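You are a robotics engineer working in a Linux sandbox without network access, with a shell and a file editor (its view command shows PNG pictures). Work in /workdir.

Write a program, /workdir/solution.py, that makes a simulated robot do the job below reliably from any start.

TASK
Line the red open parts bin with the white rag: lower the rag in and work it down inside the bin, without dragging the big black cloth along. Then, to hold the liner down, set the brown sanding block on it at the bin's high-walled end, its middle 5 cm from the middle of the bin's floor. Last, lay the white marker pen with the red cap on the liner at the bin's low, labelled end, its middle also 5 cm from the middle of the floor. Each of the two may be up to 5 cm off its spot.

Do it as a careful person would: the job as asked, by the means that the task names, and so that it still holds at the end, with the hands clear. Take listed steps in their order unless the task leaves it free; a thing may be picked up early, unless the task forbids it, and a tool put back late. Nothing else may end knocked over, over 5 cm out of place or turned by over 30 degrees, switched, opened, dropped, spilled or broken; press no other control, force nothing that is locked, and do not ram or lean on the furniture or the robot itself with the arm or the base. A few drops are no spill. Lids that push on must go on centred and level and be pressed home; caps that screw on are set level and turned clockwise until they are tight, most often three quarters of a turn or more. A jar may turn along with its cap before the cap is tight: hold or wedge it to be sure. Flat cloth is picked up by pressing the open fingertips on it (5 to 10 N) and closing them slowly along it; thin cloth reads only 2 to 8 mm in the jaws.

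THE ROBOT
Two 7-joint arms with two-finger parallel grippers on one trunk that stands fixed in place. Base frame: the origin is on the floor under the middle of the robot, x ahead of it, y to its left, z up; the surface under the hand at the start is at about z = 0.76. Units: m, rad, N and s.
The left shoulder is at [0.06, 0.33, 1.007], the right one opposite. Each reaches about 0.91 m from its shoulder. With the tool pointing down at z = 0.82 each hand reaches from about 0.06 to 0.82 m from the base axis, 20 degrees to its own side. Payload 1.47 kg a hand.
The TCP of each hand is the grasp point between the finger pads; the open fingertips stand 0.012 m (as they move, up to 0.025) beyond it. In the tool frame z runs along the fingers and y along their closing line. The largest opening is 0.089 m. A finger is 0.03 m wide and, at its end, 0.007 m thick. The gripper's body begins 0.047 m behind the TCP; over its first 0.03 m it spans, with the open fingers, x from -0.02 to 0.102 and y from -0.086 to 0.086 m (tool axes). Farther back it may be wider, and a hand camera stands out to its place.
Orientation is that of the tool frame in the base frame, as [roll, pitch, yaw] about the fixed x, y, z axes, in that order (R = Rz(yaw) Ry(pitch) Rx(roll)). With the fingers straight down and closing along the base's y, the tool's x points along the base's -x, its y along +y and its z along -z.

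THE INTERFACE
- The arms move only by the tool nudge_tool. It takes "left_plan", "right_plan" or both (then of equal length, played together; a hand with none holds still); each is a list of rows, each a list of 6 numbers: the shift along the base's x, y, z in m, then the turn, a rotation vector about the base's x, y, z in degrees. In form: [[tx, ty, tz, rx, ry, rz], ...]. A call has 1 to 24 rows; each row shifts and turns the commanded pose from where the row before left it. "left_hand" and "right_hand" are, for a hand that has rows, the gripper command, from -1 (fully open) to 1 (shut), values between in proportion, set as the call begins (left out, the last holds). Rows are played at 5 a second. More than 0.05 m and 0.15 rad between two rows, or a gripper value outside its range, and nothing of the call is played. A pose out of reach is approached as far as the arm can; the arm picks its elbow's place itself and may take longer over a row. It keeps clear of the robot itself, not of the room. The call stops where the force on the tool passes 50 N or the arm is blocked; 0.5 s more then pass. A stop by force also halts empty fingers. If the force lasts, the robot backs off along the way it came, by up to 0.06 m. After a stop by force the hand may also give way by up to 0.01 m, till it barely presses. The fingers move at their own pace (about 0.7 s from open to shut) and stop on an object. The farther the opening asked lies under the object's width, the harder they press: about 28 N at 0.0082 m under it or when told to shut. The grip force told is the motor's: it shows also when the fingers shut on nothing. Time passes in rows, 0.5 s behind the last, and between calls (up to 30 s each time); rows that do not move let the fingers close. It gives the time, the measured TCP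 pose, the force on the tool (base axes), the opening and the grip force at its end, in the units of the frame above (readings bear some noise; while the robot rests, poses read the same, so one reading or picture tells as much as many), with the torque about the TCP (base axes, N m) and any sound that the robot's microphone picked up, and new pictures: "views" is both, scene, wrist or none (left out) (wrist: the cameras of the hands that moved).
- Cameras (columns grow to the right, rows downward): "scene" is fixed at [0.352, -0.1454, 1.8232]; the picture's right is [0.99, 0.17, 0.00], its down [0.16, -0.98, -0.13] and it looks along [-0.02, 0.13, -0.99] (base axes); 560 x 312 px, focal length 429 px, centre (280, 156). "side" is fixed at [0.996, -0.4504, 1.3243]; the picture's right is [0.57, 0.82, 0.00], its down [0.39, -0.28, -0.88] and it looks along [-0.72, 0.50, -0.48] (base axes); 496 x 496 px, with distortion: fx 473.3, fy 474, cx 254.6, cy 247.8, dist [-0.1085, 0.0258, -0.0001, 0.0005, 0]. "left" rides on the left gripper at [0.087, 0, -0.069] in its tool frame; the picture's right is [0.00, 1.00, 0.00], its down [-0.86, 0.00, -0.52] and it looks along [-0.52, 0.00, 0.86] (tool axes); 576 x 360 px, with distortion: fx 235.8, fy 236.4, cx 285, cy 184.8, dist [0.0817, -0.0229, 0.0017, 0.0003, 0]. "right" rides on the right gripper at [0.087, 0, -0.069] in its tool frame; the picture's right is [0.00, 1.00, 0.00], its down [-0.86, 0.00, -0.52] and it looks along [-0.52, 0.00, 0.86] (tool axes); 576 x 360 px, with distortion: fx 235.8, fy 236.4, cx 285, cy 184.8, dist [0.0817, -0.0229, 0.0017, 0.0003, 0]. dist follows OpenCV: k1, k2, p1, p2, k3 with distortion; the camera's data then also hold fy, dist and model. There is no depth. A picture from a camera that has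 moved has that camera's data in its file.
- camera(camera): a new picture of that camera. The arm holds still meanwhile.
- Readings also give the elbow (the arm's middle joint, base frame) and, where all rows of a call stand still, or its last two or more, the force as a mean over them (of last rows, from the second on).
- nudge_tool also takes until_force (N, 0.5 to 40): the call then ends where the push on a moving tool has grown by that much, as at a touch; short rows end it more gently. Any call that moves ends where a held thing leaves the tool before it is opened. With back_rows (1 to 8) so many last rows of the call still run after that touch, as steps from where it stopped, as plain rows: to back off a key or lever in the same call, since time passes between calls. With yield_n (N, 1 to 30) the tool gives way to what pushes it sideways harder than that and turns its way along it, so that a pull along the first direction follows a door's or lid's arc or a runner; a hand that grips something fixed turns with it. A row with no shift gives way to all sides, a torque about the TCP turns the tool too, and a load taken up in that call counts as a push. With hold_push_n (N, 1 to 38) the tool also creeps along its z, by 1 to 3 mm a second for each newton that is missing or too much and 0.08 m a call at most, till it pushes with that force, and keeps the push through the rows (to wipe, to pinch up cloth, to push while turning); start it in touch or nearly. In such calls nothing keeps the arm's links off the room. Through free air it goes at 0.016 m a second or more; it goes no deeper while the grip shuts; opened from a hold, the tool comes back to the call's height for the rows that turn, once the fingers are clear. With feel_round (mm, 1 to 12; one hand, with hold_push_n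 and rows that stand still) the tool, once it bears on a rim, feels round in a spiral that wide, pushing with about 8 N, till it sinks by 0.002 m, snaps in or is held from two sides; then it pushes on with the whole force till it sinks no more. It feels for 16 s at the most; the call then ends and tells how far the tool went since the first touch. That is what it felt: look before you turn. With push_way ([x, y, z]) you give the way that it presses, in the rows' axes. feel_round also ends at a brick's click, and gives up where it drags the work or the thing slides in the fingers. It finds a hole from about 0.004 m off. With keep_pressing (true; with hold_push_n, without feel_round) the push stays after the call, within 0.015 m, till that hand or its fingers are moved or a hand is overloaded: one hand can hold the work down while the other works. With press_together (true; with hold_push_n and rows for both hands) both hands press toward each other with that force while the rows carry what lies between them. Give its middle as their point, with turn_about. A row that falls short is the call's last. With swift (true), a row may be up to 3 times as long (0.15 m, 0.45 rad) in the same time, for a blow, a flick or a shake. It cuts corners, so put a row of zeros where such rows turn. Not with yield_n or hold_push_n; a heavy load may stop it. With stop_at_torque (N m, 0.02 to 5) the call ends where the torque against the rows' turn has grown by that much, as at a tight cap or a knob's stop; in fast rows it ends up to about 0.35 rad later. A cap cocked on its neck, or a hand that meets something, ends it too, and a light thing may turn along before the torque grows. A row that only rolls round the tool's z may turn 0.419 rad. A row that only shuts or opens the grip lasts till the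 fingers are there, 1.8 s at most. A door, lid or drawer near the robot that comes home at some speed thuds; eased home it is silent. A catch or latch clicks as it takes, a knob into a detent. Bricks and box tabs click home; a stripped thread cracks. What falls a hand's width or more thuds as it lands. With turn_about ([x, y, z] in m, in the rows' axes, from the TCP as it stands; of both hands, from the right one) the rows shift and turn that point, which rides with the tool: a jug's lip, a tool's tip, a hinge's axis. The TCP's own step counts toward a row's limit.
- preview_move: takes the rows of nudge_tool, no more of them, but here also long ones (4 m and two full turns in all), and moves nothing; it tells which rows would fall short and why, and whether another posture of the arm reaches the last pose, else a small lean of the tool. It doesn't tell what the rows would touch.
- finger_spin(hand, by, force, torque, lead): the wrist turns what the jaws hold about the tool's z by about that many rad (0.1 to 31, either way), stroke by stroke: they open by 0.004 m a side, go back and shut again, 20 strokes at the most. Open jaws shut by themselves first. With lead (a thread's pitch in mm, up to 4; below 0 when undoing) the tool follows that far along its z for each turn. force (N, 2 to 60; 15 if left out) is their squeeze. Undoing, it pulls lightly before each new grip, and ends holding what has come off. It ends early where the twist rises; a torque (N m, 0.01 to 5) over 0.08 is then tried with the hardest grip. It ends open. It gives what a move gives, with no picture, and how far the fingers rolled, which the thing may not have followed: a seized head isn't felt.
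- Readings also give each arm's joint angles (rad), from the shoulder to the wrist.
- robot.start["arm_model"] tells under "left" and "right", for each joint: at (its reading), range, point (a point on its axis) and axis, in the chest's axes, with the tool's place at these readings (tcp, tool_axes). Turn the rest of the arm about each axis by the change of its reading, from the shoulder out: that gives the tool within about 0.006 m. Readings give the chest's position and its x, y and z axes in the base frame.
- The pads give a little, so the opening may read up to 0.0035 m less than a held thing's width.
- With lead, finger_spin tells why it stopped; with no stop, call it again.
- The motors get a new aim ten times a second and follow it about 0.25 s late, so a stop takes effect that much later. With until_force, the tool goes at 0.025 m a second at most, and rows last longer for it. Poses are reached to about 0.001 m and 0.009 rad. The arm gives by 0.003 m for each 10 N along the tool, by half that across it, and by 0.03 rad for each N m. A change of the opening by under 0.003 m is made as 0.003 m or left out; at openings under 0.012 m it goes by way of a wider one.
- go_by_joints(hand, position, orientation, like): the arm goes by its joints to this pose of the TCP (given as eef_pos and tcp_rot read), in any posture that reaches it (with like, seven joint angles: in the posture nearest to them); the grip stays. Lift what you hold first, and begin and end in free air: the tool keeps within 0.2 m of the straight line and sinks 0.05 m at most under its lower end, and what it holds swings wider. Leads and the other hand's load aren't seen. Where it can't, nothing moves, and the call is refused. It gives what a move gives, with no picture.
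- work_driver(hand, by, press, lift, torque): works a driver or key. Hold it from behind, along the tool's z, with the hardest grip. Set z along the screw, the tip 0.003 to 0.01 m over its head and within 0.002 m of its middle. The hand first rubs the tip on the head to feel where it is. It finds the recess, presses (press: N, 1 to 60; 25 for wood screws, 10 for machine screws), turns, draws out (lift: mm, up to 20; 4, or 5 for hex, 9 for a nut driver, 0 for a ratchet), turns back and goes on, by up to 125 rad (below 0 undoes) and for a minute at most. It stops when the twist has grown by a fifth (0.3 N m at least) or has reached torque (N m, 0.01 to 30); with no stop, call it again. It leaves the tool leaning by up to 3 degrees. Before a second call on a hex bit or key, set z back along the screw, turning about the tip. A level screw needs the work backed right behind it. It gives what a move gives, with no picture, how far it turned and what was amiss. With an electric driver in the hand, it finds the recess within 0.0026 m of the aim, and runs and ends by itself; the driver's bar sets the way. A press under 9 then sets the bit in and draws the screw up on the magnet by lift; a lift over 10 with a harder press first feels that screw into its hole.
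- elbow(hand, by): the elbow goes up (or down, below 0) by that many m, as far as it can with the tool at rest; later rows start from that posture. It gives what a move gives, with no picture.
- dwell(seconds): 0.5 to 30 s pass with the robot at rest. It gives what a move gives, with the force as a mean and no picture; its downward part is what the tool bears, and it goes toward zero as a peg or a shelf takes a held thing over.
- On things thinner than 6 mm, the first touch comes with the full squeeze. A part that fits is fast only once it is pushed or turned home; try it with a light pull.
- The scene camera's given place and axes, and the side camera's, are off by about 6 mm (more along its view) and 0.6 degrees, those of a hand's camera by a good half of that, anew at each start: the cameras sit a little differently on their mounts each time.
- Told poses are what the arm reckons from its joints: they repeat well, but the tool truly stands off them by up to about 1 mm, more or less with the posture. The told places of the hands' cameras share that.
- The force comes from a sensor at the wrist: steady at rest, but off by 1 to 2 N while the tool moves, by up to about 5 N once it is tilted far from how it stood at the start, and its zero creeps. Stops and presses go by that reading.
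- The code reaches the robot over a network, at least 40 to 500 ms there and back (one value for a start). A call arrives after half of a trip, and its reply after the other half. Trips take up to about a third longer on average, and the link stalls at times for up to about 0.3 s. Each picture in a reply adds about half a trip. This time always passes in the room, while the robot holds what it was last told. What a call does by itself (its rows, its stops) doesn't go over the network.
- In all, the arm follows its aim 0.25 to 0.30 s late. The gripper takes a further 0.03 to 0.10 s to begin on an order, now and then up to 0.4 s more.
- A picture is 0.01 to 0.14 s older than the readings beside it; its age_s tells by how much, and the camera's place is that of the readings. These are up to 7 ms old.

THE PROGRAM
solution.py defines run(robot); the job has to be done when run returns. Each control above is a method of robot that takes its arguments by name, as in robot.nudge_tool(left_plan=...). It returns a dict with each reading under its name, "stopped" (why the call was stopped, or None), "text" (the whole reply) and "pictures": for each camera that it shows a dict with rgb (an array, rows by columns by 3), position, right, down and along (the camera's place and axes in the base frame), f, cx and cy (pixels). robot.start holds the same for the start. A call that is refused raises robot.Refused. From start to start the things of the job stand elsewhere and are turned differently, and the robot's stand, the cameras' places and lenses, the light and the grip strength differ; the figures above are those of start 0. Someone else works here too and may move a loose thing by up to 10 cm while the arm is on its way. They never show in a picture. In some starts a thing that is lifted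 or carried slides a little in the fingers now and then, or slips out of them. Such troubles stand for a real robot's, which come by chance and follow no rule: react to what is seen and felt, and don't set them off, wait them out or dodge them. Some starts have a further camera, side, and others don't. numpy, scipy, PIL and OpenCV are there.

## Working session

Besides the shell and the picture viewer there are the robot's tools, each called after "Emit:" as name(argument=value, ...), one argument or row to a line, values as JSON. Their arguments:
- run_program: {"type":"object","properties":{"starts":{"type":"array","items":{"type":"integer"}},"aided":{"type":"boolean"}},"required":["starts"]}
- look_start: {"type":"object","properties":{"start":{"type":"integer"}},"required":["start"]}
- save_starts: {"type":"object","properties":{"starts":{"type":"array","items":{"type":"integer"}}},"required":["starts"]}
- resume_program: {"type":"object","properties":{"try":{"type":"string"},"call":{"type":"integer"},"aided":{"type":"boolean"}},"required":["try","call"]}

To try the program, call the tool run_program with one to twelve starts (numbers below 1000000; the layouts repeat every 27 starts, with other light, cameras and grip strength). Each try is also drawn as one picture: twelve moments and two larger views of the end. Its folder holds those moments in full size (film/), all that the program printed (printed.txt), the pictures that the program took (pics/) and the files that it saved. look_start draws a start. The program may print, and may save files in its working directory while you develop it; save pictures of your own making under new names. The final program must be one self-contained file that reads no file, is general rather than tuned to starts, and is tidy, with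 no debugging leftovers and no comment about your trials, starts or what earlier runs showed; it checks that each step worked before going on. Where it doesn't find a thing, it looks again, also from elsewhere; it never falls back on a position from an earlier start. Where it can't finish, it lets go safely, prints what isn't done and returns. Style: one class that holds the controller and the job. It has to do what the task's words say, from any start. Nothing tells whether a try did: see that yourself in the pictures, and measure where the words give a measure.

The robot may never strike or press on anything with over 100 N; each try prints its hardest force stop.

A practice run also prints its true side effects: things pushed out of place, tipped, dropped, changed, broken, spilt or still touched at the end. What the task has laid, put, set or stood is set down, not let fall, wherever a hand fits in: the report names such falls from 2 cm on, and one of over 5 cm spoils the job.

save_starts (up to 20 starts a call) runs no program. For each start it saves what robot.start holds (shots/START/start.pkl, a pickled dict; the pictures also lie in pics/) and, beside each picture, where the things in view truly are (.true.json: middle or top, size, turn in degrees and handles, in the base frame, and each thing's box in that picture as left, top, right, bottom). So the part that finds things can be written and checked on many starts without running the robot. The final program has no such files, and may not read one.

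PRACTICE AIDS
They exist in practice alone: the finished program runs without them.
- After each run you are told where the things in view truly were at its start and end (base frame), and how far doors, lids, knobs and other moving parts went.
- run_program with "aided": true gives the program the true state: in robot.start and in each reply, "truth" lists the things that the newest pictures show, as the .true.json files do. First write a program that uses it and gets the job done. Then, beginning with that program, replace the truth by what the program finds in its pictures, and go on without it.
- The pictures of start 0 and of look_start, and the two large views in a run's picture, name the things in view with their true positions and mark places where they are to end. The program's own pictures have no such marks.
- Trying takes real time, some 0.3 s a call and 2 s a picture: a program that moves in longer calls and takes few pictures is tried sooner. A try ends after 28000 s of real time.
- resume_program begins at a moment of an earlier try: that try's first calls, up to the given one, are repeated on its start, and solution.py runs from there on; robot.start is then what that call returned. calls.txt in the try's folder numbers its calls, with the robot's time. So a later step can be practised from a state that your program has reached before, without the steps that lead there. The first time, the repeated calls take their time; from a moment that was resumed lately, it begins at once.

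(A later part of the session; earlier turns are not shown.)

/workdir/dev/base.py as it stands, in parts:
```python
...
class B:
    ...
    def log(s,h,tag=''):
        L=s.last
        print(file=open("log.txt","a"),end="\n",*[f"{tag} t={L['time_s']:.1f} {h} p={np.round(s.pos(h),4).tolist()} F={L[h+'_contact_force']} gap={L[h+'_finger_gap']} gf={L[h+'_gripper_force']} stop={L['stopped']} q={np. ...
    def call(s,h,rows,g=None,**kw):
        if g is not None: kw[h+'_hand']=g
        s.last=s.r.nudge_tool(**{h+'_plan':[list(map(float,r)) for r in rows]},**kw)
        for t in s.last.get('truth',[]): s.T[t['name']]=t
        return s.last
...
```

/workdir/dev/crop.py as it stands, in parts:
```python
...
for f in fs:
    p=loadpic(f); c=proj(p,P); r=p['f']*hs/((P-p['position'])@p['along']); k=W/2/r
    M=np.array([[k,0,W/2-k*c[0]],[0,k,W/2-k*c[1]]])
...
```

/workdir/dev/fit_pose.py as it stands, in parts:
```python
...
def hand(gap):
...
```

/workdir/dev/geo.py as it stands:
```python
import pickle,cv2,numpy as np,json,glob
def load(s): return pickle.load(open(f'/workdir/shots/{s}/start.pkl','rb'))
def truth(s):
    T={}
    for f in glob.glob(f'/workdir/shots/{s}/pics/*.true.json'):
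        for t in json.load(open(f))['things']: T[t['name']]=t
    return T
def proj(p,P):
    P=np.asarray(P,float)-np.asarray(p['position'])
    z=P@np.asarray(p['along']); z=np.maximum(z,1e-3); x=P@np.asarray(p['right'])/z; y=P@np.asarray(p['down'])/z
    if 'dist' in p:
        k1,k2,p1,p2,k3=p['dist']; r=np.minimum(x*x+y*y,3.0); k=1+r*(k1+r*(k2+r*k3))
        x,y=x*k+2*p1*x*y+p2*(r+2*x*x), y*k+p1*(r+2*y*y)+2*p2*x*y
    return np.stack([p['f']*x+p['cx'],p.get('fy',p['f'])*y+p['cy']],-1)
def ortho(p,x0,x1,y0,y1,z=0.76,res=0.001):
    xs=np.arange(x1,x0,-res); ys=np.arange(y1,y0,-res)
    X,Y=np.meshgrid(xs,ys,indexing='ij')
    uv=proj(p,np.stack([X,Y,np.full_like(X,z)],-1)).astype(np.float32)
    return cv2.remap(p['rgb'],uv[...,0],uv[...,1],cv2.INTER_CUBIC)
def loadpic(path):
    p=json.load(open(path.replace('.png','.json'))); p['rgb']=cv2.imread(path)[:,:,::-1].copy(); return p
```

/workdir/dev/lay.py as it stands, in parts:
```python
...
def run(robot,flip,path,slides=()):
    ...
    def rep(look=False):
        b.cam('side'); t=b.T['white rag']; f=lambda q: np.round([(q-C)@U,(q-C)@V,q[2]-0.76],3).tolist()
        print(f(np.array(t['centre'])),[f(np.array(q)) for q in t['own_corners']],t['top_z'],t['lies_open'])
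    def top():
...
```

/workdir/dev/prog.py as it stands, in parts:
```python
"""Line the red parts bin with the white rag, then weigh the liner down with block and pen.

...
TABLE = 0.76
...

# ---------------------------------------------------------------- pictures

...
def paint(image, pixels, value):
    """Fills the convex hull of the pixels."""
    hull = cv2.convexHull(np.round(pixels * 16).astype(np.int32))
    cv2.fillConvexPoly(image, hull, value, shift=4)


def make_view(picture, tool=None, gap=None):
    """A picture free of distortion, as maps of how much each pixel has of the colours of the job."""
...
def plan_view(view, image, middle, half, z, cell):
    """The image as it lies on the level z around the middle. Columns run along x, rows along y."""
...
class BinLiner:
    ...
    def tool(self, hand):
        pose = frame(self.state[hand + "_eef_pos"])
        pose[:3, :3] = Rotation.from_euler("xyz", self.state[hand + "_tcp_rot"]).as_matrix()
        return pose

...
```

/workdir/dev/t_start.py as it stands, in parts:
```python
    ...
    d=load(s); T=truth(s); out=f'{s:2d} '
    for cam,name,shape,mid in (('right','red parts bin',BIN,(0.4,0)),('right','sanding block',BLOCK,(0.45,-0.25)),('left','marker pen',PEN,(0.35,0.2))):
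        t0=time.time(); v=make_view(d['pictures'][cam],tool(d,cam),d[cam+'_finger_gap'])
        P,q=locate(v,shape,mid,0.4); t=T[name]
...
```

View /workdir/dev/m.png

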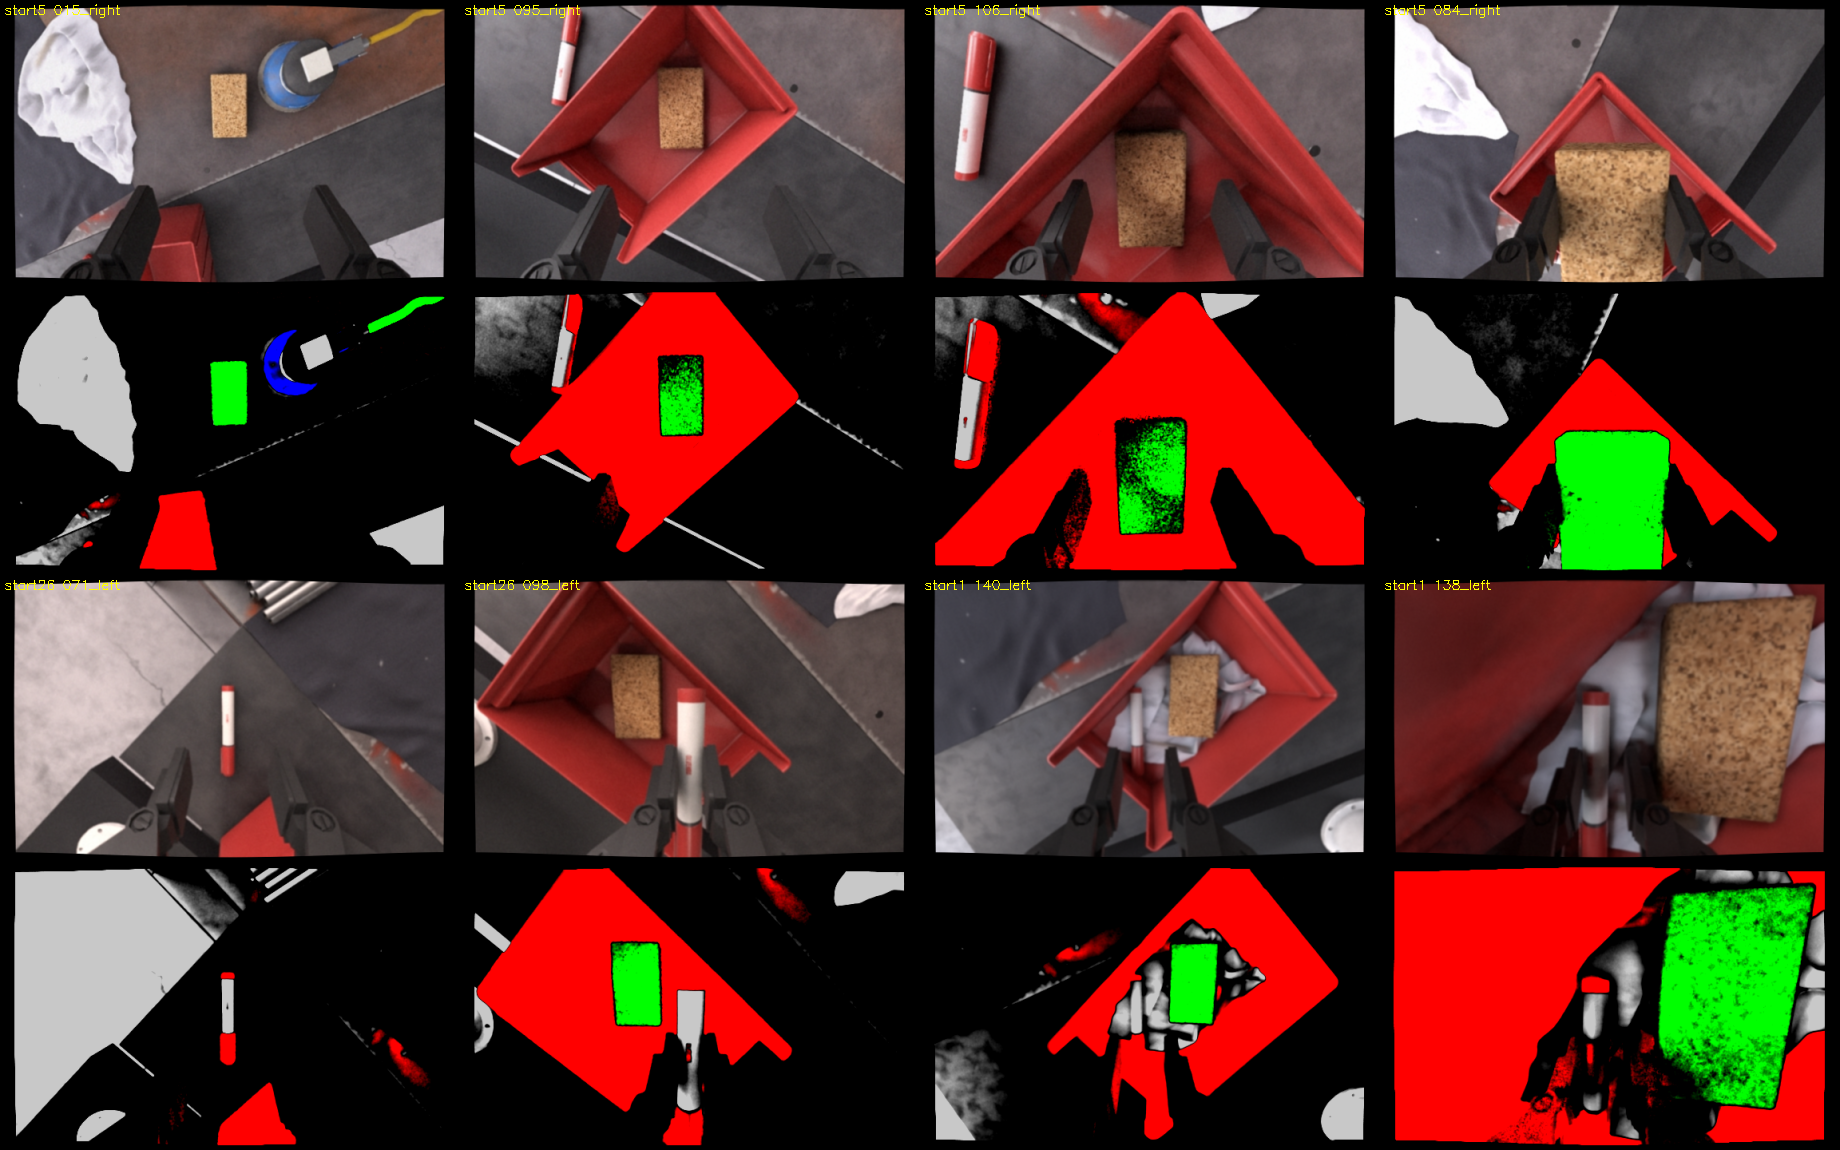

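```bash
cd /workdir
python3 - <<'E'
import sys; sys.path.insert(0,'dev')
from geo import *
for s in range(40):
    T=truth(s)
    if 'sander pad' in T: print(T['sander pad'],T.get('used P240 sanding disc')); break
E
cat > dev/ragf.py <<'E'
from prog import *
def blobs(mask):
    count, labels = cv2.connectedComponents(mask.astype(np.uint8))
    return [labels == label for label in range(1, count)]

def distance_from(mask, cell):
    """The signed distance of each cell from the mask's edge, below 0 inside."""
    outside, inside = (cv2.distanceTransform(m.astype(np.uint8), cv2.DIST_L2, 5) for m in (~mask, mask))
    return (np.minimum(outside, 1e3) - inside) * cell

def locate_rag(view, middle, half):
    cell = 0.003
    layers = np.dstack([view["rgb"], view["seen"]])
    plan, ground = plan_view(view, layers, middle, half, TABLE + 0.004, cell)
    r, g, b, seen = cv2.split(plan)
    seen = seen > 0.99
    if seen.sum() < 1000:
        return None
    light = np.minimum(g, b) * seen * (r < 1.25 * b)
    pale = (light > max(0.62 * np.percentile(light[seen], 99), 110)).astype(np.uint8)
    pale = cv2.morphologyEx(pale, cv2.MORPH_OPEN, np.ones((2, 2)))
    cut_off = cv2.dilate(np.pad(~seen[1:-1, 1:-1], 1, constant_values=True).astype(np.uint8), np.ones((5, 5))) > 0
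    found = []
    for core in blobs(cv2.morphologyEx(pale, cv2.MORPH_OPEN, np.ones((9, 9)))):
        mask = (cv2.dilate(core.astype(np.uint8), np.ones((21, 21))) * pale) > 0
        mask = max(blobs(mask), key=lambda blob: (blob & core).sum())
        if 0.007 < mask.sum() * cell ** 2 < 0.06 and not (mask & cut_off).any():
            found.append(mask)
    if not found:
        return None
    mask = max(found, key=np.sum)
    centre = ground[mask].mean(axis=0)
    cells = np.argwhere(mask)
    corners = cv2.convexHull(cells.astype(np.int32))[:, 0]
    bulk = [np.sum(np.linalg.norm(cells - corner, axis=1) < 0.08 / cell) for corner in corners]
    tip = ground[tuple(corners[np.argmin(bulk)])]
    outside = distance_from(mask, cell)
    tint = (b - r) / (b + r + 1)
    tint = cv2.blur(tint - np.median(tint[mask & (g < 245)]), (3, 3))
    black = (tint > 0.01) & seen & (outside > 0.008) & (outside < 0.04) & (light < 110)
    black = cv2.morphologyEx(black.astype(np.uint8), cv2.MORPH_OPEN, np.ones((5, 5)))
    hull = np.zeros_like(pale)
    if black.any():
        paint(hull, np.argwhere(black)[:, ::-1], 1)
    return {"tip": tip, "centre": centre, "ground": ground, "inside": -outside, "bare": distance_from(hull > 0, cell),
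            "dbg": (plan, mask, black, hull, tint)}
E
cat > dev/t_rag.py <<'E'
import sys,glob; sys.path.insert(0,'/workdir/dev')
from geo import *
from ragf import *
def tool(d,h): 
    T=np.eye(4); T[:3,:3]=Rotation.from_euler('xyz',d[h+'_tcp_rot']).as_matrix(); T[:3,3]=d[h+'_eef_pos']; return T
ims=[]
items=[(s,make_view(loadpic(glob.glob(f'runs/015_start{s}/pics/01[123]_right.png')[0]))) for s in (2,5,26)]
for s in range(40):
    d=load(s); items.append((s,make_view(d['pictures']['right'],tool(d,'right'),0.0889)))
for s,v in items:
    t=truth(s)['white rag']; R=locate_rag(v,np.array([0.72,-0.05,0.76]),0.33)
    if R is None: print(s,None); continue
    plan,mask,black,hull,tint=R['dbg']; out=-R['inside']; g=R['ground']; c=np.array(t['centre'])
    band=(out>0.008)&(out<0.04)&(plan[...,3]>.99); L=band&(g[...,1]>c[1]+0.03)&(g[...,0]>c[0]-.14); Rr=band&(g[...,1]<c[1]-0.03)
    print(s,np.round(1000*(R['tip']-t['own_corners'][0])[:2]),np.round(1000*(R['centre']-c)[:2]),round(mask.sum()*9e-6,4),np.round(np.percentile(tint[L],[5,50,95]),3) if L.any() else '',np.round(np.percentile(tint[Rr],[5,50,95]),3) if Rr.any() else '')
    im=plan[...,:3].clip(0,255).astype(np.uint8).copy(); im[black>0]=(0,90,255)
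    for m,col in((mask,(0,255,0)),(hull,(255,255,0))): cv2.drawContours(im,cv2.findContours(m.astype(np.uint8),0,1)[0],-1,col,1)
    ims.append(im[::-1,:,::-1].copy()); cv2.putText(ims[-1],str(s),(3,14),0,.5,(0,255,255))
while len(ims)%8: ims.append(0*ims[0])
cv2.imwrite('dev/m.png',np.vstack([np.hstack(ims[i:i+8]) for i in range(0,len(ims),8)]))
E
python3 dev/t_rag.py
```

```text
{'name': 'sander pad', 'centre': [0.58, -0.46, 0.768], 'moves': 'turns', 'axis': [0.0, 0.0, 1.0], 'pivot': [0.58, -0.46, 0.761], 'now': -0.0, 'shut_open': [0.0, 360.0], 'box': [-20, 177, 59, 231]} None
2 [ 5. 14.] [25.  3.] 0.0391 [0.025 0.032 0.039] [-0.226 -0.188 -0.056]
5 [5. 5.] [31. -2.] 0.0411 [0.031 0.038 0.045] [-0.213 -0.173 -0.05 ]
26 [5. 3.] [29.  3.] 0.0407 [0.038 0.042 0.046] [-0.211 -0.173 -0.046]
0 None
1 None
2 [2. 2.] [26. -4.] 0.0401 [-0.068  0.029  0.037] [-0.213 -0.17  -0.052]
3 None
4 None
5 None
6 None
7 [10. -6.] [ 20. -19.] 0.0333 [-0.133  0.033  0.062] [-0.188 -0.149 -0.024]
8 None
9 None
10 [ 6. 16.] [31.  6.] 0.043 [0.036 0.044 0.052] [-0.196 -0.153 -0.037]
11 None
12 None
13 None
14 None
15 None
16 [-5.  4.] [20. -0.] 0.0406 [0.027 0.034 0.04 ] [-0.208 -0.165 -0.051]
17 None
18 None
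19 [-7.  4.] [18. -1.] 0.041 [0.026 0.032 0.039] [-0.203 -0.159 -0.051]
20 [2. 3.] [29. -2.] 0.0427 [0.01  0.043 0.051] [-0.2   -0.155 -0.04 ]
21 None
22 None
23 [3. 5.] [28. -2.] 0.0406 [0.041 0.048 0.053] [-0.199 -0.158 -0.04 ]
24 [-2.  8.] [26.  2.] 0.0422 [0.036 0.046 0.055] [-0.198 -0.158 -0.039]
25 [330. -83.] [41. -2.] 0.0416 [-0.19   0.031  0.038] [-0.579 -0.193 -0.07 ]
26 [ 2. 12.] [25.  2.] 0.0403 [0.039 0.043 0.049] [-0.207 -0.169 -0.046]
27 None
28 None
29 [ 8. 14.] [38.  6.] 0.0436 [0.048 0.054 0.062] [-0.19  -0.154 -0.032]
30 None
31 None
32 None
33 None
34 None
35 None
36 None
37 [3. 7.] [33. -1.] 0.0439 [0.036 0.044 0.051] [-0.197 -0.156 -0.04 ]
38 [2. 5.] [31.  0.] 0.0429 [0.049 0.056 0.064] [-0.189 -0.147 -0.032]
39 None
```

View /workdir/dev/m.png

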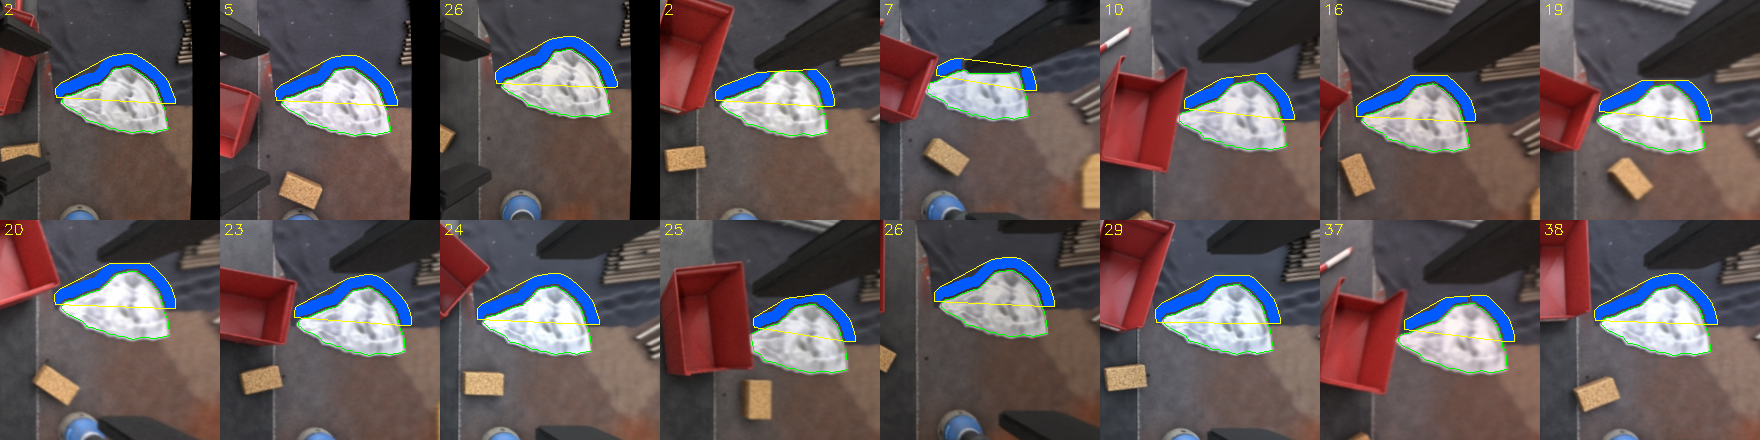

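```bash
cd /workdir; cat > dev/prog.py <<'E'
"""Lines the red parts bin with the white rag and weighs the liner down with the block and the pen.

Poses are 4 x 4 matrices in the base frame, angles are in degrees. A thing's frame lies under its
middle; in the bin's frame x runs across the bin and y toward its high wall. A hand's heading is
the direction in which its camera stands out, and its lean raises that camera.
"""
import itertools

import cv2
import numpy as np
from scipy.spatial.transform import Rotation

TABLE = 0.76
FLOOR = TABLE + 0.007               # top of the liner in the bin
CLEAR = TABLE + 0.19                # TCP height at which hand and load pass over everything
RIM, LOW_RIM = 0.125, 0.066
HALF_WIDTH, HALF_LENGTH = 0.075, 0.1175

SHOULDER = {"left": np.array([0.06, 0.33, 1.007]), "right": np.array([0.06, -0.33, 1.007])}
CAMERA = np.array([0.087, 0.0, -0.069])
FINGERS_DOWN = np.diag([1.0, -1.0, -1.0])
UP = np.array([0.0, 0.0, 1.0])
OPEN, SHUT, TOGETHER = 0.0889, 0.0, 0.004
LEAN = 20.0
STILL = [0.0] * 6

PINCH_GAP, PINCH_DEPTH = 0.045, 0.045
# The fingertips' way in the bin's frame. The hanging rag is drawn in over the low wall, along the
# floor to the high wall, and its corner is then brought back and down.
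LAYING_PATH = [(0.02, -0.15, 0.41), (0.02, -0.15, 0.29), (0.02, -0.09, 0.22), (0.01, -0.02, 0.16),
               (-0.01, 0.08, 0.14), (-0.02, 0.11, 0.14), (-0.02, 0.075, 0.14), (-0.02, 0.05, 0.075)]


# ---------------------------------------------------------------- geometry

def wrap(angle):
    return (angle + 180.0) % 360.0 - 180.0


def direction(angle):
    return np.array([np.cos(np.radians(angle)), np.sin(np.radians(angle)), 0.0])


def bearing(vector):
    return np.degrees(np.arctan2(vector[1], vector[0]))


def frame(position=(0, 0, 0), yaw=0.0, lean=0.0, roll=0.0):
    pose = np.eye(4)
    pose[:3, :3] = Rotation.from_euler("ZXY", [yaw, roll, -lean], degrees=True).as_matrix()
    pose[:3, 3] = position
    return pose


def carried(pose, points):
    return np.asarray(points, float) @ pose[:3, :3].T + pose[:3, 3]


def at_height(pose, z):
    return frame((z - pose[2, 3]) * UP) @ pose


def apart(a, b):
    """The level distance between two poses."""
    return np.linalg.norm(a[:2, 3] - b[:2, 3])


def box(low, high):
    return np.array(list(itertools.product(*zip(low, high))))


def strand(corners, spacing=0.007):
    """Points along the line through the corners."""
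    corners = np.asarray(corners, float)
    return np.vstack([np.linspace(a, b, int(np.linalg.norm(b - a) / spacing) + 2)
                      for a, b in zip(corners, corners[1:])])


def clearance(points, obstacles):
    """The least distance of the points from the obstacles, below 0 inside one.

    An obstacle is an upright prism: (pose, low corner, high corner, top, radius added all round).
    """
    least = np.inf
    for pose, low, high, top, radius in obstacles:
        local = (points - pose[:3, 3]) @ pose[:3, :3]
        over = np.maximum(low - local[:, :2], local[:, :2] - high)
        beside = np.hypot(*np.maximum(over, 0).T) + np.minimum(over.max(axis=1), 0) - radius
        over = np.array([beside, local[:, 2] - top])
        least = min(least, np.min(np.hypot(*np.maximum(over, 0)) + np.minimum(over.max(axis=0), 0)))
    return least


# ---------------------------------------------------------------- the hand

def finger_reach(gap):
    """How far the fingertips stand beyond the TCP at this opening."""
    return np.sqrt(0.055 ** 2 - (0.0355 - (OPEN - gap) / 2) ** 2) - 0.030


def finger_edge(gap):
    """One edge of a finger and its linkage in the tool frame, from the pad to the body."""
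    tip, pad = finger_reach(gap), gap / 2
    crank = np.arcsin((0.0355 - (OPEN - gap) / 2) / 0.055) + np.radians(28)
    knuckle = (0.007, 0.035 + 0.056 * np.sin(crank), -0.091 + 0.056 * np.cos(crank))
    return np.array([(0.012, pad, tip - 0.046), (0.016, pad, tip), (0.016, pad + 0.007, tip),
                     (0.016, pad + 0.013, tip - 0.012), (0.012, pad + 0.017, tip - 0.046),
                     knuckle, (0.007, 0.05, -0.09)])


def hand_points(gap):
    """Points on the outer edges of the gripper and its camera, in the tool frame."""
    body = [(0.02, 0.0, -0.047), (0.02, 0.05, -0.047), (0.027, 0.05, -0.09), (0.034, 0.04, -0.155)]
    camera = [(0.035, 0.013, -0.125), (0.078, 0.013, -0.079), (0.099, 0.013, -0.067),
              (0.112, 0.013, -0.087), (0.092, 0.013, -0.1)]
    housing = [(-0.03, 0.016, -0.083), (-0.056, 0.016, -0.083), (-0.056, 0.016, -0.12)]
    quarter = np.vstack([strand(finger_edge(gap)), strand(body)])
    half = np.vstack([quarter, quarter * (-1, 1, 1), strand(camera), strand(housing)])
    return np.vstack([half, half * (1, -1, 1)])


def hand_pose(point, heading, lean=0.0, roll=0.0, anchor=(0.0, 0.0, 0.0)):
    """The tool pose that has the anchor, a point in the tool frame, at the point."""
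    pose = frame(point, heading, lean, roll)
    pose[:3, :3] = pose[:3, :3] @ FINGERS_DOWN
    return pose @ frame(-np.asarray(anchor))


def tips_at(point, gap, heading, lean=0.0, roll=0.0):
    return hand_pose(point, heading, lean, roll, finger_reach(gap) * UP)


def hand_angles(pose):
    """Heading, lean and roll of a tool pose."""
    heading, roll, pitch = Rotation.from_matrix(pose[:3, :3] @ FINGERS_DOWN).as_euler("ZXY", True)
    return np.array([heading, -pitch, roll])


# ---------------------------------------------------------------- pictures

def ramp(values, low, high):
    return np.clip((values - low) / (high - low), 0.0, 1.0)


def square(size):
    return np.ones((size, size), np.uint8)


def project(view, points):
    local = (np.asarray(points, float) - view["position"]) @ view["axes"]
    return local[..., :2] / np.maximum(local[..., 2:], 0.01) * view["focal"] + view["centre"]


def paint(image, pixels):
    """Fills the convex hull of the pixels with ones."""
    cv2.fillConvexPoly(image, cv2.convexHull(np.round(pixels * 16).astype(np.int32)), 1, shift=4)


def silhouette(view, pieces, pose):
    mask = np.zeros(view["rgb"].shape[:2], np.uint8)
    for piece in pieces:
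        paint(mask, project(view, carried(pose, piece)))
    return mask


def make_view(picture, offset=0.0, tool=None, gap=None):
    """A picture without distortion, with maps of how much each pixel has of the job's colours."""
    focal = np.array([picture["f"], picture.get("fy", picture["f"])])
    centre = np.array([picture["cx"], picture["cy"]])
    lens = np.array([[focal[0], 0, centre[0]], [0, focal[1], centre[1]], [0, 0, 1]])
    distortion = np.array(picture.get("dist", np.zeros(5)), float)
    rgb = cv2.GaussianBlur(np.asarray(picture["rgb"], np.float32), (3, 3), 0.6)
    view = {"position": np.array(picture["position"]) - offset, "focal": focal, "centre": centre,
            "axes": np.array([picture["right"], picture["down"], picture["along"]]).T,
            "rgb": cv2.undistort(rgb, lens, distortion)}
    seen = cv2.undistort(np.ones(rgb.shape[:2], np.float32), lens, distortion) > 0.99
    if tool is not None:
        edge = finger_edge(gap)[:-1]
        finger = np.vstack([edge, edge * (-1, 1, 1)])
        seen &= cv2.dilate(silhouette(view, [finger, finger * (1, -1, 1)], tool), square(13)) == 0
    r, g, b = cv2.split(view["rgb"])
    warm, yellow = (r - g) / (r + g + 20), (g - b) / (g + b + 20)
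    view["seen"] = seen.astype(np.float32)
    view["red"] = ramp(warm - np.maximum(yellow, 0), 0.13, 0.25) * ramp(r - g, 15, 30)
    view["brown"] = ramp(yellow - 0.15 * warm, 0.05, 0.09)
    view["cork"] = ramp(yellow - 0.6 * warm, 0.03, 0.06) * ramp(warm, 0.0, 0.04) * ramp(g, 40, 70)
    view["white"] = ramp(np.minimum(g, b), 110, 150) * (1 - ramp(np.abs(warm + yellow), 0.1, 0.18))
    view["blue"] = ramp(-warm - yellow, 0.18, 0.28)
    return view


def sample(view, image, points):
    """The image's values where the points, a list or a grid of them, appear."""
    pixels = project(view, points).astype(np.float32)
    grid = pixels if pixels.ndim == 3 else pixels[None]
    values = cv2.remap(image, grid[..., 0], grid[..., 1], cv2.INTER_LINEAR)
    return values if pixels.ndim == 3 else values[0]


def level_grid(middle, half, z, cell):
    """A square grid of points on the level z. Its columns run along x, its rows along y."""
    steps = np.arange(-half, half, cell)
    x, y = np.meshgrid(middle[0] + steps, middle[1] + steps)
    return np.dstack([x, y, np.full_like(x, z)])


def strongest(response):
    return np.unravel_index(np.argmax(response), response.shape)


# ---------------------------------------------------------------- the rigid things

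def bin_faces():
    """The floor and the four walls, which lean out a little, each as its corners."""
    def corner(x, y, z):
        inset = 0.004 * (1 - z / RIM)
        return x * (HALF_WIDTH - inset), y * (HALF_LENGTH - inset), z

    def wall(a, b, top):
        return np.array([corner(*end, z) for end in (a, b) for z in (0.0, top)])

    floor = np.array([corner(x, y, 0.0) for x in (-1, 1) for y in (-1, 1)])
    return [floor, wall((-1, -1), (-1, 1), RIM), wall((1, -1), (1, 1), RIM),
            wall((-1, 1), (1, 1), RIM), wall((-1, -1), (1, -1), LOW_RIM)]


def rod(start, end, radius=0.009):
    return np.array([(x, *(radius * direction(angle)[:2] + (0, radius)))
                     for x in (start, end) for angle in range(0, 360, 45)])


# "shape" holds the convex pieces that show in each colour. For the things that go into the bin,
# "spot" is their place along it, "hold" where the fingertips take them (ahead of the middle, above
# the underside), "jaws" the ways to come down on them (opening, sidestep, roll), and "release" how
# far the fingers open to let go.
BIN = {"name": "red bin", "size": np.array([2 * HALF_WIDTH, 2 * HALF_LENGTH, RIM]),
       "shape": {"red": bin_faces()}}
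BLOCK = {"name": "sanding block", "size": np.array([0.11, 0.062, 0.03]),
         "shape": {"cork": [box((-0.055, -0.031, 0.0), (0.055, 0.031, 0.03))]},
         "spot": 0.05, "hold": (0.025, 0.012), "release": 0.007,
         "jaws": [(0.086, 0, 0), (0.076, 0, 0), (0.086, 0.007, 0), (0.086, -0.007, 0)]}
PEN = {"name": "marker pen", "size": np.array([0.135, 0.017, 0.018]),
       "shape": {"red": [rod(0.0155, 0.0675, 0.0095), rod(-0.0675, -0.0595)],
                 "white": [rod(-0.0595, 0.0155)]},
       "spot": -0.05, "hold": (0.02, 0.0105), "release": 0.011,
       "jaws": [(0.05, 0, 0), (0.032, 0, 0), (0.032, 0, 14), (0.032, 0, -14)]}

# The finest steps (x, y, z, yaw) in fitting a thing that lies on a level or is in the fingers.
ON_LEVEL = np.array([(5, 0, 0, 0), (0, 5, 0, 0), (0, 0, 0, 3), (0, 3, 0, 3), (0, 3, 0, -3),
                     (5, 0, 0, 3), (5, 0, 0, -3)]) * (1e-4, 1e-4, 1e-4, 0.1)
LENGTHWISE = ON_LEVEL[:1]


def solid(thing, pose):
    half = thing["size"][:2] / 2
    return pose, -half, half, thing["size"][2], 0.0


def bin_walls(pose):
    """The obstacles for a hand that works inside the bin."""
    x, y, post = HALF_WIDTH - 0.005, HALF_LENGTH - 0.0065, HALF_WIDTH - 0.014
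    return [(pose, low, high, top, 0.0) for low, high, top in (
        ((x, -0.2), (0.2, 0.2), RIM), ((-0.2, -0.2), (-x, 0.2), RIM), ((-x, y), (x, 0.3), RIM),
        ((-x, -0.3), (x, -y), LOW_RIM), ((post, -0.2), (x, -y), RIM), ((-x, -0.2), (-post, -y), RIM))]


def sander(view, middle):
    """The obstacles of the air sander (pad, blue dome, motor), if it stands near the middle."""
    cell = 0.004
    ground = level_grid(middle, 0.25, TABLE + 0.025, cell)
    radius = np.linalg.norm(level_grid((0, 0), 20.5 * cell, 0.0, cell) + cell / 2 * (1 - UP), axis=2)
    dome = ((radius > 0.04) & (radius < 0.062)) * 1.0
    kernel = (dome - (radius > 0.064)) / dome.sum()
    response = cv2.filter2D(sample(view, view["blue"], ground), -1, kernel)
    if response.max() < 0.15:
        return []
    pose = at_height(frame(ground[strongest(response)]), TABLE)
    return [(pose, (0, 0), (0, 0), top, radius)
            for top, radius in ((0.02, 0.075), (0.04, 0.062), (0.112, 0.04))]


def evidence(view, thing):
    """For each colour of the thing: 1 where a pixel has it, -1 where not, 0 where it can't tell."""
    known = view["seen"]
    if thing is BIN:
        known = known * (1 - np.maximum(view["white"], view["cork"]))
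    return {colour: (2 * view[colour] - 1) * known for colour in thing["shape"]}


def covered(view, image, pieces, pose):
    """The image's sum over the outline of the pieces, and that outline's area."""
    outlines = [project(view, carried(pose, piece)) for piece in pieces]
    every = np.vstack(outlines)
    low = np.maximum(np.floor(every.min(axis=0)).astype(int), 0)
    high = np.minimum(np.ceil(every.max(axis=0)).astype(int) + 1, image.shape[::-1])
    if (high <= low).any():
        return 0.0, 0
    mask = np.zeros((high - low)[::-1], np.uint8)
    for outline in outlines:
        paint(mask, outline - low)
    area = cv2.countNonZero(mask)
    return cv2.mean(image[low[1]:high[1], low[0]:high[0]], mask)[0] * area, area


def settle(view, maps, thing, pose, moves):
    """Moves the thing by ever smaller steps till it covers its colours best: (score, pose)."""
    def score(trial):
        return sum(covered(view, maps[colour], pieces, trial)[0]
                   for colour, pieces in thing["shape"].items())

    best = score(pose)
    for size in (16, 8, 4, 2, 1):
        steps = [frame(step[:3], step[3]) for step in size * np.vstack([moves, -moves])]
        improved = True
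        while improved:
            improved = False
            for step in steps:
                value = score(pose @ step)
                if value > best:
                    best, pose, improved = value, pose @ step, True
    return best, pose


def likely_poses(view, maps, thing, middle, half):
    """The poses around the middle where the thing, seen from above, suits the picture best."""
    cell, contrast = (0.008, 0.2) if thing is BIN else (0.003, 0.7)
    reach = int(np.linalg.norm(thing["size"][:2]) / 2 / cell) + 6
    ground = level_grid(middle, half, middle[2] + 0.75 * thing["size"][2], cell)
    plans = {colour: sample(view, image, ground) for colour, image in maps.items()}
    found = []
    for yaw in range(0, 360 if thing is PEN else 180, 10):
        response = 0.0
        for colour, plan in plans.items():
            inside = np.zeros((2 * reach + 1,) * 2, np.uint8)
            for piece in thing["shape"][colour]:
                paint(inside, carried(frame(yaw=yaw), piece)[:, :2] / cell + reach)
            ring = cv2.dilate(inside, square(9)) - cv2.dilate(inside, square(3))
            kernel = inside / inside.sum() - contrast * ring / ring.sum()
            response = response + cv2.filter2D(plan, -1, kernel, borderType=cv2.BORDER_CONSTANT)
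        found.append((response.max(), frame((*ground[strongest(response)][:2], middle[2]), yaw)))
    found.sort(key=lambda item: -item[0])
    return [pose for _, pose in found[:3]]


def match(view, maps, thing, pose):
    """How the picture bears a pose out: the thing's share in sight, its colour on and around it."""
    sight, on, around = [], [], []
    for colour, pieces in thing["shape"].items():
        points = carried(pose, np.vstack([strand(piece) for piece in pieces]))
        sight.append(sample(view, view["seen"], points).mean())
        total, _ = covered(view, maps[colour], pieces, pose)
        weight, _ = covered(view, np.abs(maps[colour]), pieces, pose)
        on.append(0.5 + 0.5 * total / max(weight, 1.0))
        grown = [np.vstack([piece + shift for shift in box((-0.012, -0.012, 0), (0.012, 0.012, 0))])
                 for piece in pieces]
        inner, inner_area = covered(view, view[colour], pieces, pose)
        outer, outer_area = covered(view, view[colour], grown, pose)
        around.append((outer - inner) / max(outer_area - inner_area, 1))
    return min(sight), min(on), min(around)


def locate(view, thing, middle, half, before=None):
    """The pose of the thing within half of the middle and on its level, or None.

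    Given its pose before, the bin is taken to still face about the same way.
    """
    maps = evidence(view, thing)
    poses = likely_poses(view, maps, thing, middle, half)
    if thing is BIN:
        poses += [pose @ frame(yaw=180) for pose in poses]
        if before is not None:
            poses = [before] + [pose for pose in poses if pose[:3, 0] @ before[:3, 0] > 0]
    fits = [settle(view, maps, thing, pose, ON_LEVEL) for pose in poses]
    pose = max(fits, key=lambda fit: fit[0])[1]
    sight, on, around = match(view, maps, thing, pose)
    return pose if sight > 0.6 and on > (0.75 if thing is BIN else 0.6) and around < 0.35 else None


def by_the_bin(view, pose, inside):
    """The view for seeking a thing inside the bin, in its red shade, or outside, off its label."""
    mask = silhouette(view, BIN["shape"]["red"], pose)
    if not inside:
        return {**view, "seen": view["seen"] * (1 - mask)}
    return {**view, "cork": view["brown"] * mask,
            "white": (1 - np.maximum(view["red"], view["brown"])) * mask}


# ---------------------------------------------------------------- the rag

def blobs(mask):
    count, labels = cv2.connectedComponents(mask.astype(np.uint8))
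    return [labels == label for label in range(1, count)]


def cells_from(mask):
    """How many cells each cell lies outside the mask, below 0 inside it."""
    outside, inside = (cv2.distanceTransform(part.astype(np.uint8), cv2.DIST_L2, 5)
                       for part in (~mask, mask))
    return np.minimum(outside, sum(mask.shape)) - inside


def locate_rag(view, middle, half):
    """The rag on the table, if all of it is in sight, else None.

    Gives its centre, its sharpest corner, its points, and for each of those how deep it lies in
    the rag and how far from the black cloth, whose hidden edge is taken to run straight.
    """
    cell = 0.003
    ground = level_grid(middle, half, TABLE + 0.004, cell)
    r, g, b = cv2.split(sample(view, view["rgb"], ground))
    seen = sample(view, view["seen"], ground) > 0.99
    light = np.minimum(g, b) * seen * (r < 1.25 * b)
    pale = (light > max(0.62 * np.percentile(light, 99.5), 110)).astype(np.uint8)
    cut_off = cv2.dilate(np.pad(~seen[1:-1, 1:-1], 1, constant_values=1).astype(np.uint8), square(5))
    found = []
    for core in blobs(cv2.morphologyEx(pale, cv2.MORPH_OPEN, square(9))):
        whole = cv2.dilate(core.astype(np.uint8), square(25)) * pale
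        whole = max(blobs(cv2.morphologyEx(whole, cv2.MORPH_OPEN, square(3))), key=np.sum)
        if 0.007 < whole.sum() * cell ** 2 < 0.06 and not cut_off[whole].any():
            found.append(whole)
    if not found:
        return None
    rag = max(found, key=np.sum)
    points, outside = ground[rag], cells_from(rag) * cell
    corners = points[cv2.convexHull(points[:, :2].astype(np.float32), returnPoints=False)[:, 0]]
    tip = min(corners, key=lambda corner: np.sum(np.linalg.norm(points - corner, axis=1) < 0.08))
    tint = cv2.blur((b - r) / (b + r + 1), (3, 3))
    black = (tint > np.median(tint[rag])) & seen & (pale == 0) & (outside > 0.008) & (outside < 0.04)
    black = cv2.morphologyEx(black.astype(np.uint8), cv2.MORPH_OPEN, square(5))
    if black.any():
        paint(black, np.argwhere(black)[:, ::-1])
    return {"centre": points.mean(axis=0), "tip": tip, "points": points, "depth": -outside[rag],
            "bare": cells_from(black > 0)[rag] * cell}


def liner_in(view, pose):
    """Points on the bin's floor, whether the rag covers each, and points where it crosses the rim."""
    floor = level_grid((0, 0), 0.105, FLOOR - TABLE, 0.006).reshape(-1, 3) + (0.003, 0.003, 0)
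    floor = floor[np.abs(floor[:, 0]) < 0.062]
    floor = floor[sample(view, view["seen"], carried(pose, floor)) > 0.5]
    x, y = HALF_WIDTH - 0.003, HALF_LENGTH - 0.003
    rim = np.vstack([strand([(-x, -y, RIM), (-x, y, RIM), (x, y, RIM), (x, -y, RIM)], 0.004),
                     strand([(-0.055, -y, LOW_RIM), (0.055, -y, LOW_RIM)], 0.004)])
    red = sample(view, view["red"], carried(pose, floor))
    crossing = sample(view, cv2.erode(view["white"] * view["seen"], square(3)), carried(pose, rim))
    return floor, red < 0.5, rim[crossing > 0.3]


# ---------------------------------------------------------------- the controller and the job

class BinLiner:
    """Does the job, with one hand at a time. A step that can't be finished raises RuntimeError."""

    def __init__(self, robot):
        self.robot = robot
        self.state = robot.start
        self.hand = "left"
        self.camera_offsets = {}
        self.view = None
        self.poses = {}
        self.rag_centre = None

    # -- readings

    @property
    def tool(self):
        pose = frame(self.state[self.hand + "_eef_pos"])
        pose[:3, :3] = Rotation.from_euler("xyz", self.state[self.hand + "_tcp_rot"]).as_matrix()
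        return pose

    @property
    def gap(self):
        return self.state[self.hand + "_finger_gap"]

    @property
    def bin(self):
        return self.poses.get(BIN["name"])

    def outward(self, point):
        """The heading from the shoulder to the point: the middle of the wrist's range there."""
        return bearing(point - SHOULDER[self.hand])

    def twist(self, tool):
        """How far the wrist is turned from the middle of its range in this pose."""
        return wrap(hand_angles(tool)[0] - self.outward(tool[:3, 3]))

    # -- motion

    def play(self, rows, gap=None, **options):
        """Plays the rows while the fingers go to the gap. False if that was stopped."""
        if gap is not None:
            options[self.hand + "_hand"] = float(np.clip(1 - 2 * gap / OPEN, -1, 1))
        for first in range(0, len(rows), 24):
            options[self.hand + "_plan"] = rows[first:first + 24]
            self.state = self.robot.nudge_tool(**options)
            if self.state["stopped"]:
                return False
        return True

    def rows(self, goals, step, turn):
        """Rows through the goals. The wrist turns the way that keeps it within its range."""
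        pose, rows = self.tool, []
        angles = hand_angles(pose)
        wrist = np.degrees(self.state[self.hand + "_joint angles"][6])
        expected = self.outward(pose[:3, 3]) + wrist * np.sign(SHOULDER[self.hand][1])
        angles[0] = expected + wrap(angles[0] - expected)
        for goal in goals:
            end = hand_angles(goal)
            end[0] = self.outward(goal[:3, 3]) + self.twist(goal)
            count = 1 + int(max(np.linalg.norm(goal[:3, 3] - pose[:3, 3]) / step,
                                np.abs(end - angles).sum() / turn))
            for point, between in zip(np.linspace(pose[:3, 3], goal[:3, 3], count + 1)[1:],
                                      np.linspace(angles, end, count + 1)[1:]):
                after = hand_pose(point, *between)
                rotation = Rotation.from_matrix(after[:3, :3] @ pose[:3, :3].T).as_rotvec(True)
                rows.append([float(value) for value in (*(point - pose[:3, 3]), *rotation)])
                pose = after
            angles = end
        return rows

    def move(self, *goals, step=0.04, gap=None):
        return self.play(self.rows(goals, step, 8.0) + [STILL], gap)

    def creep(self, goal, force):
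        """Goes slowly toward the goal. False if the tool met that force on the way."""
        return self.play(self.rows([goal], 0.0075, 2.0), until_force=force)

    def grip(self, gap):
        self.play([STILL] * 2, gap)

    def rise(self):
        """Goes straight up till the hand clears everything on the table."""
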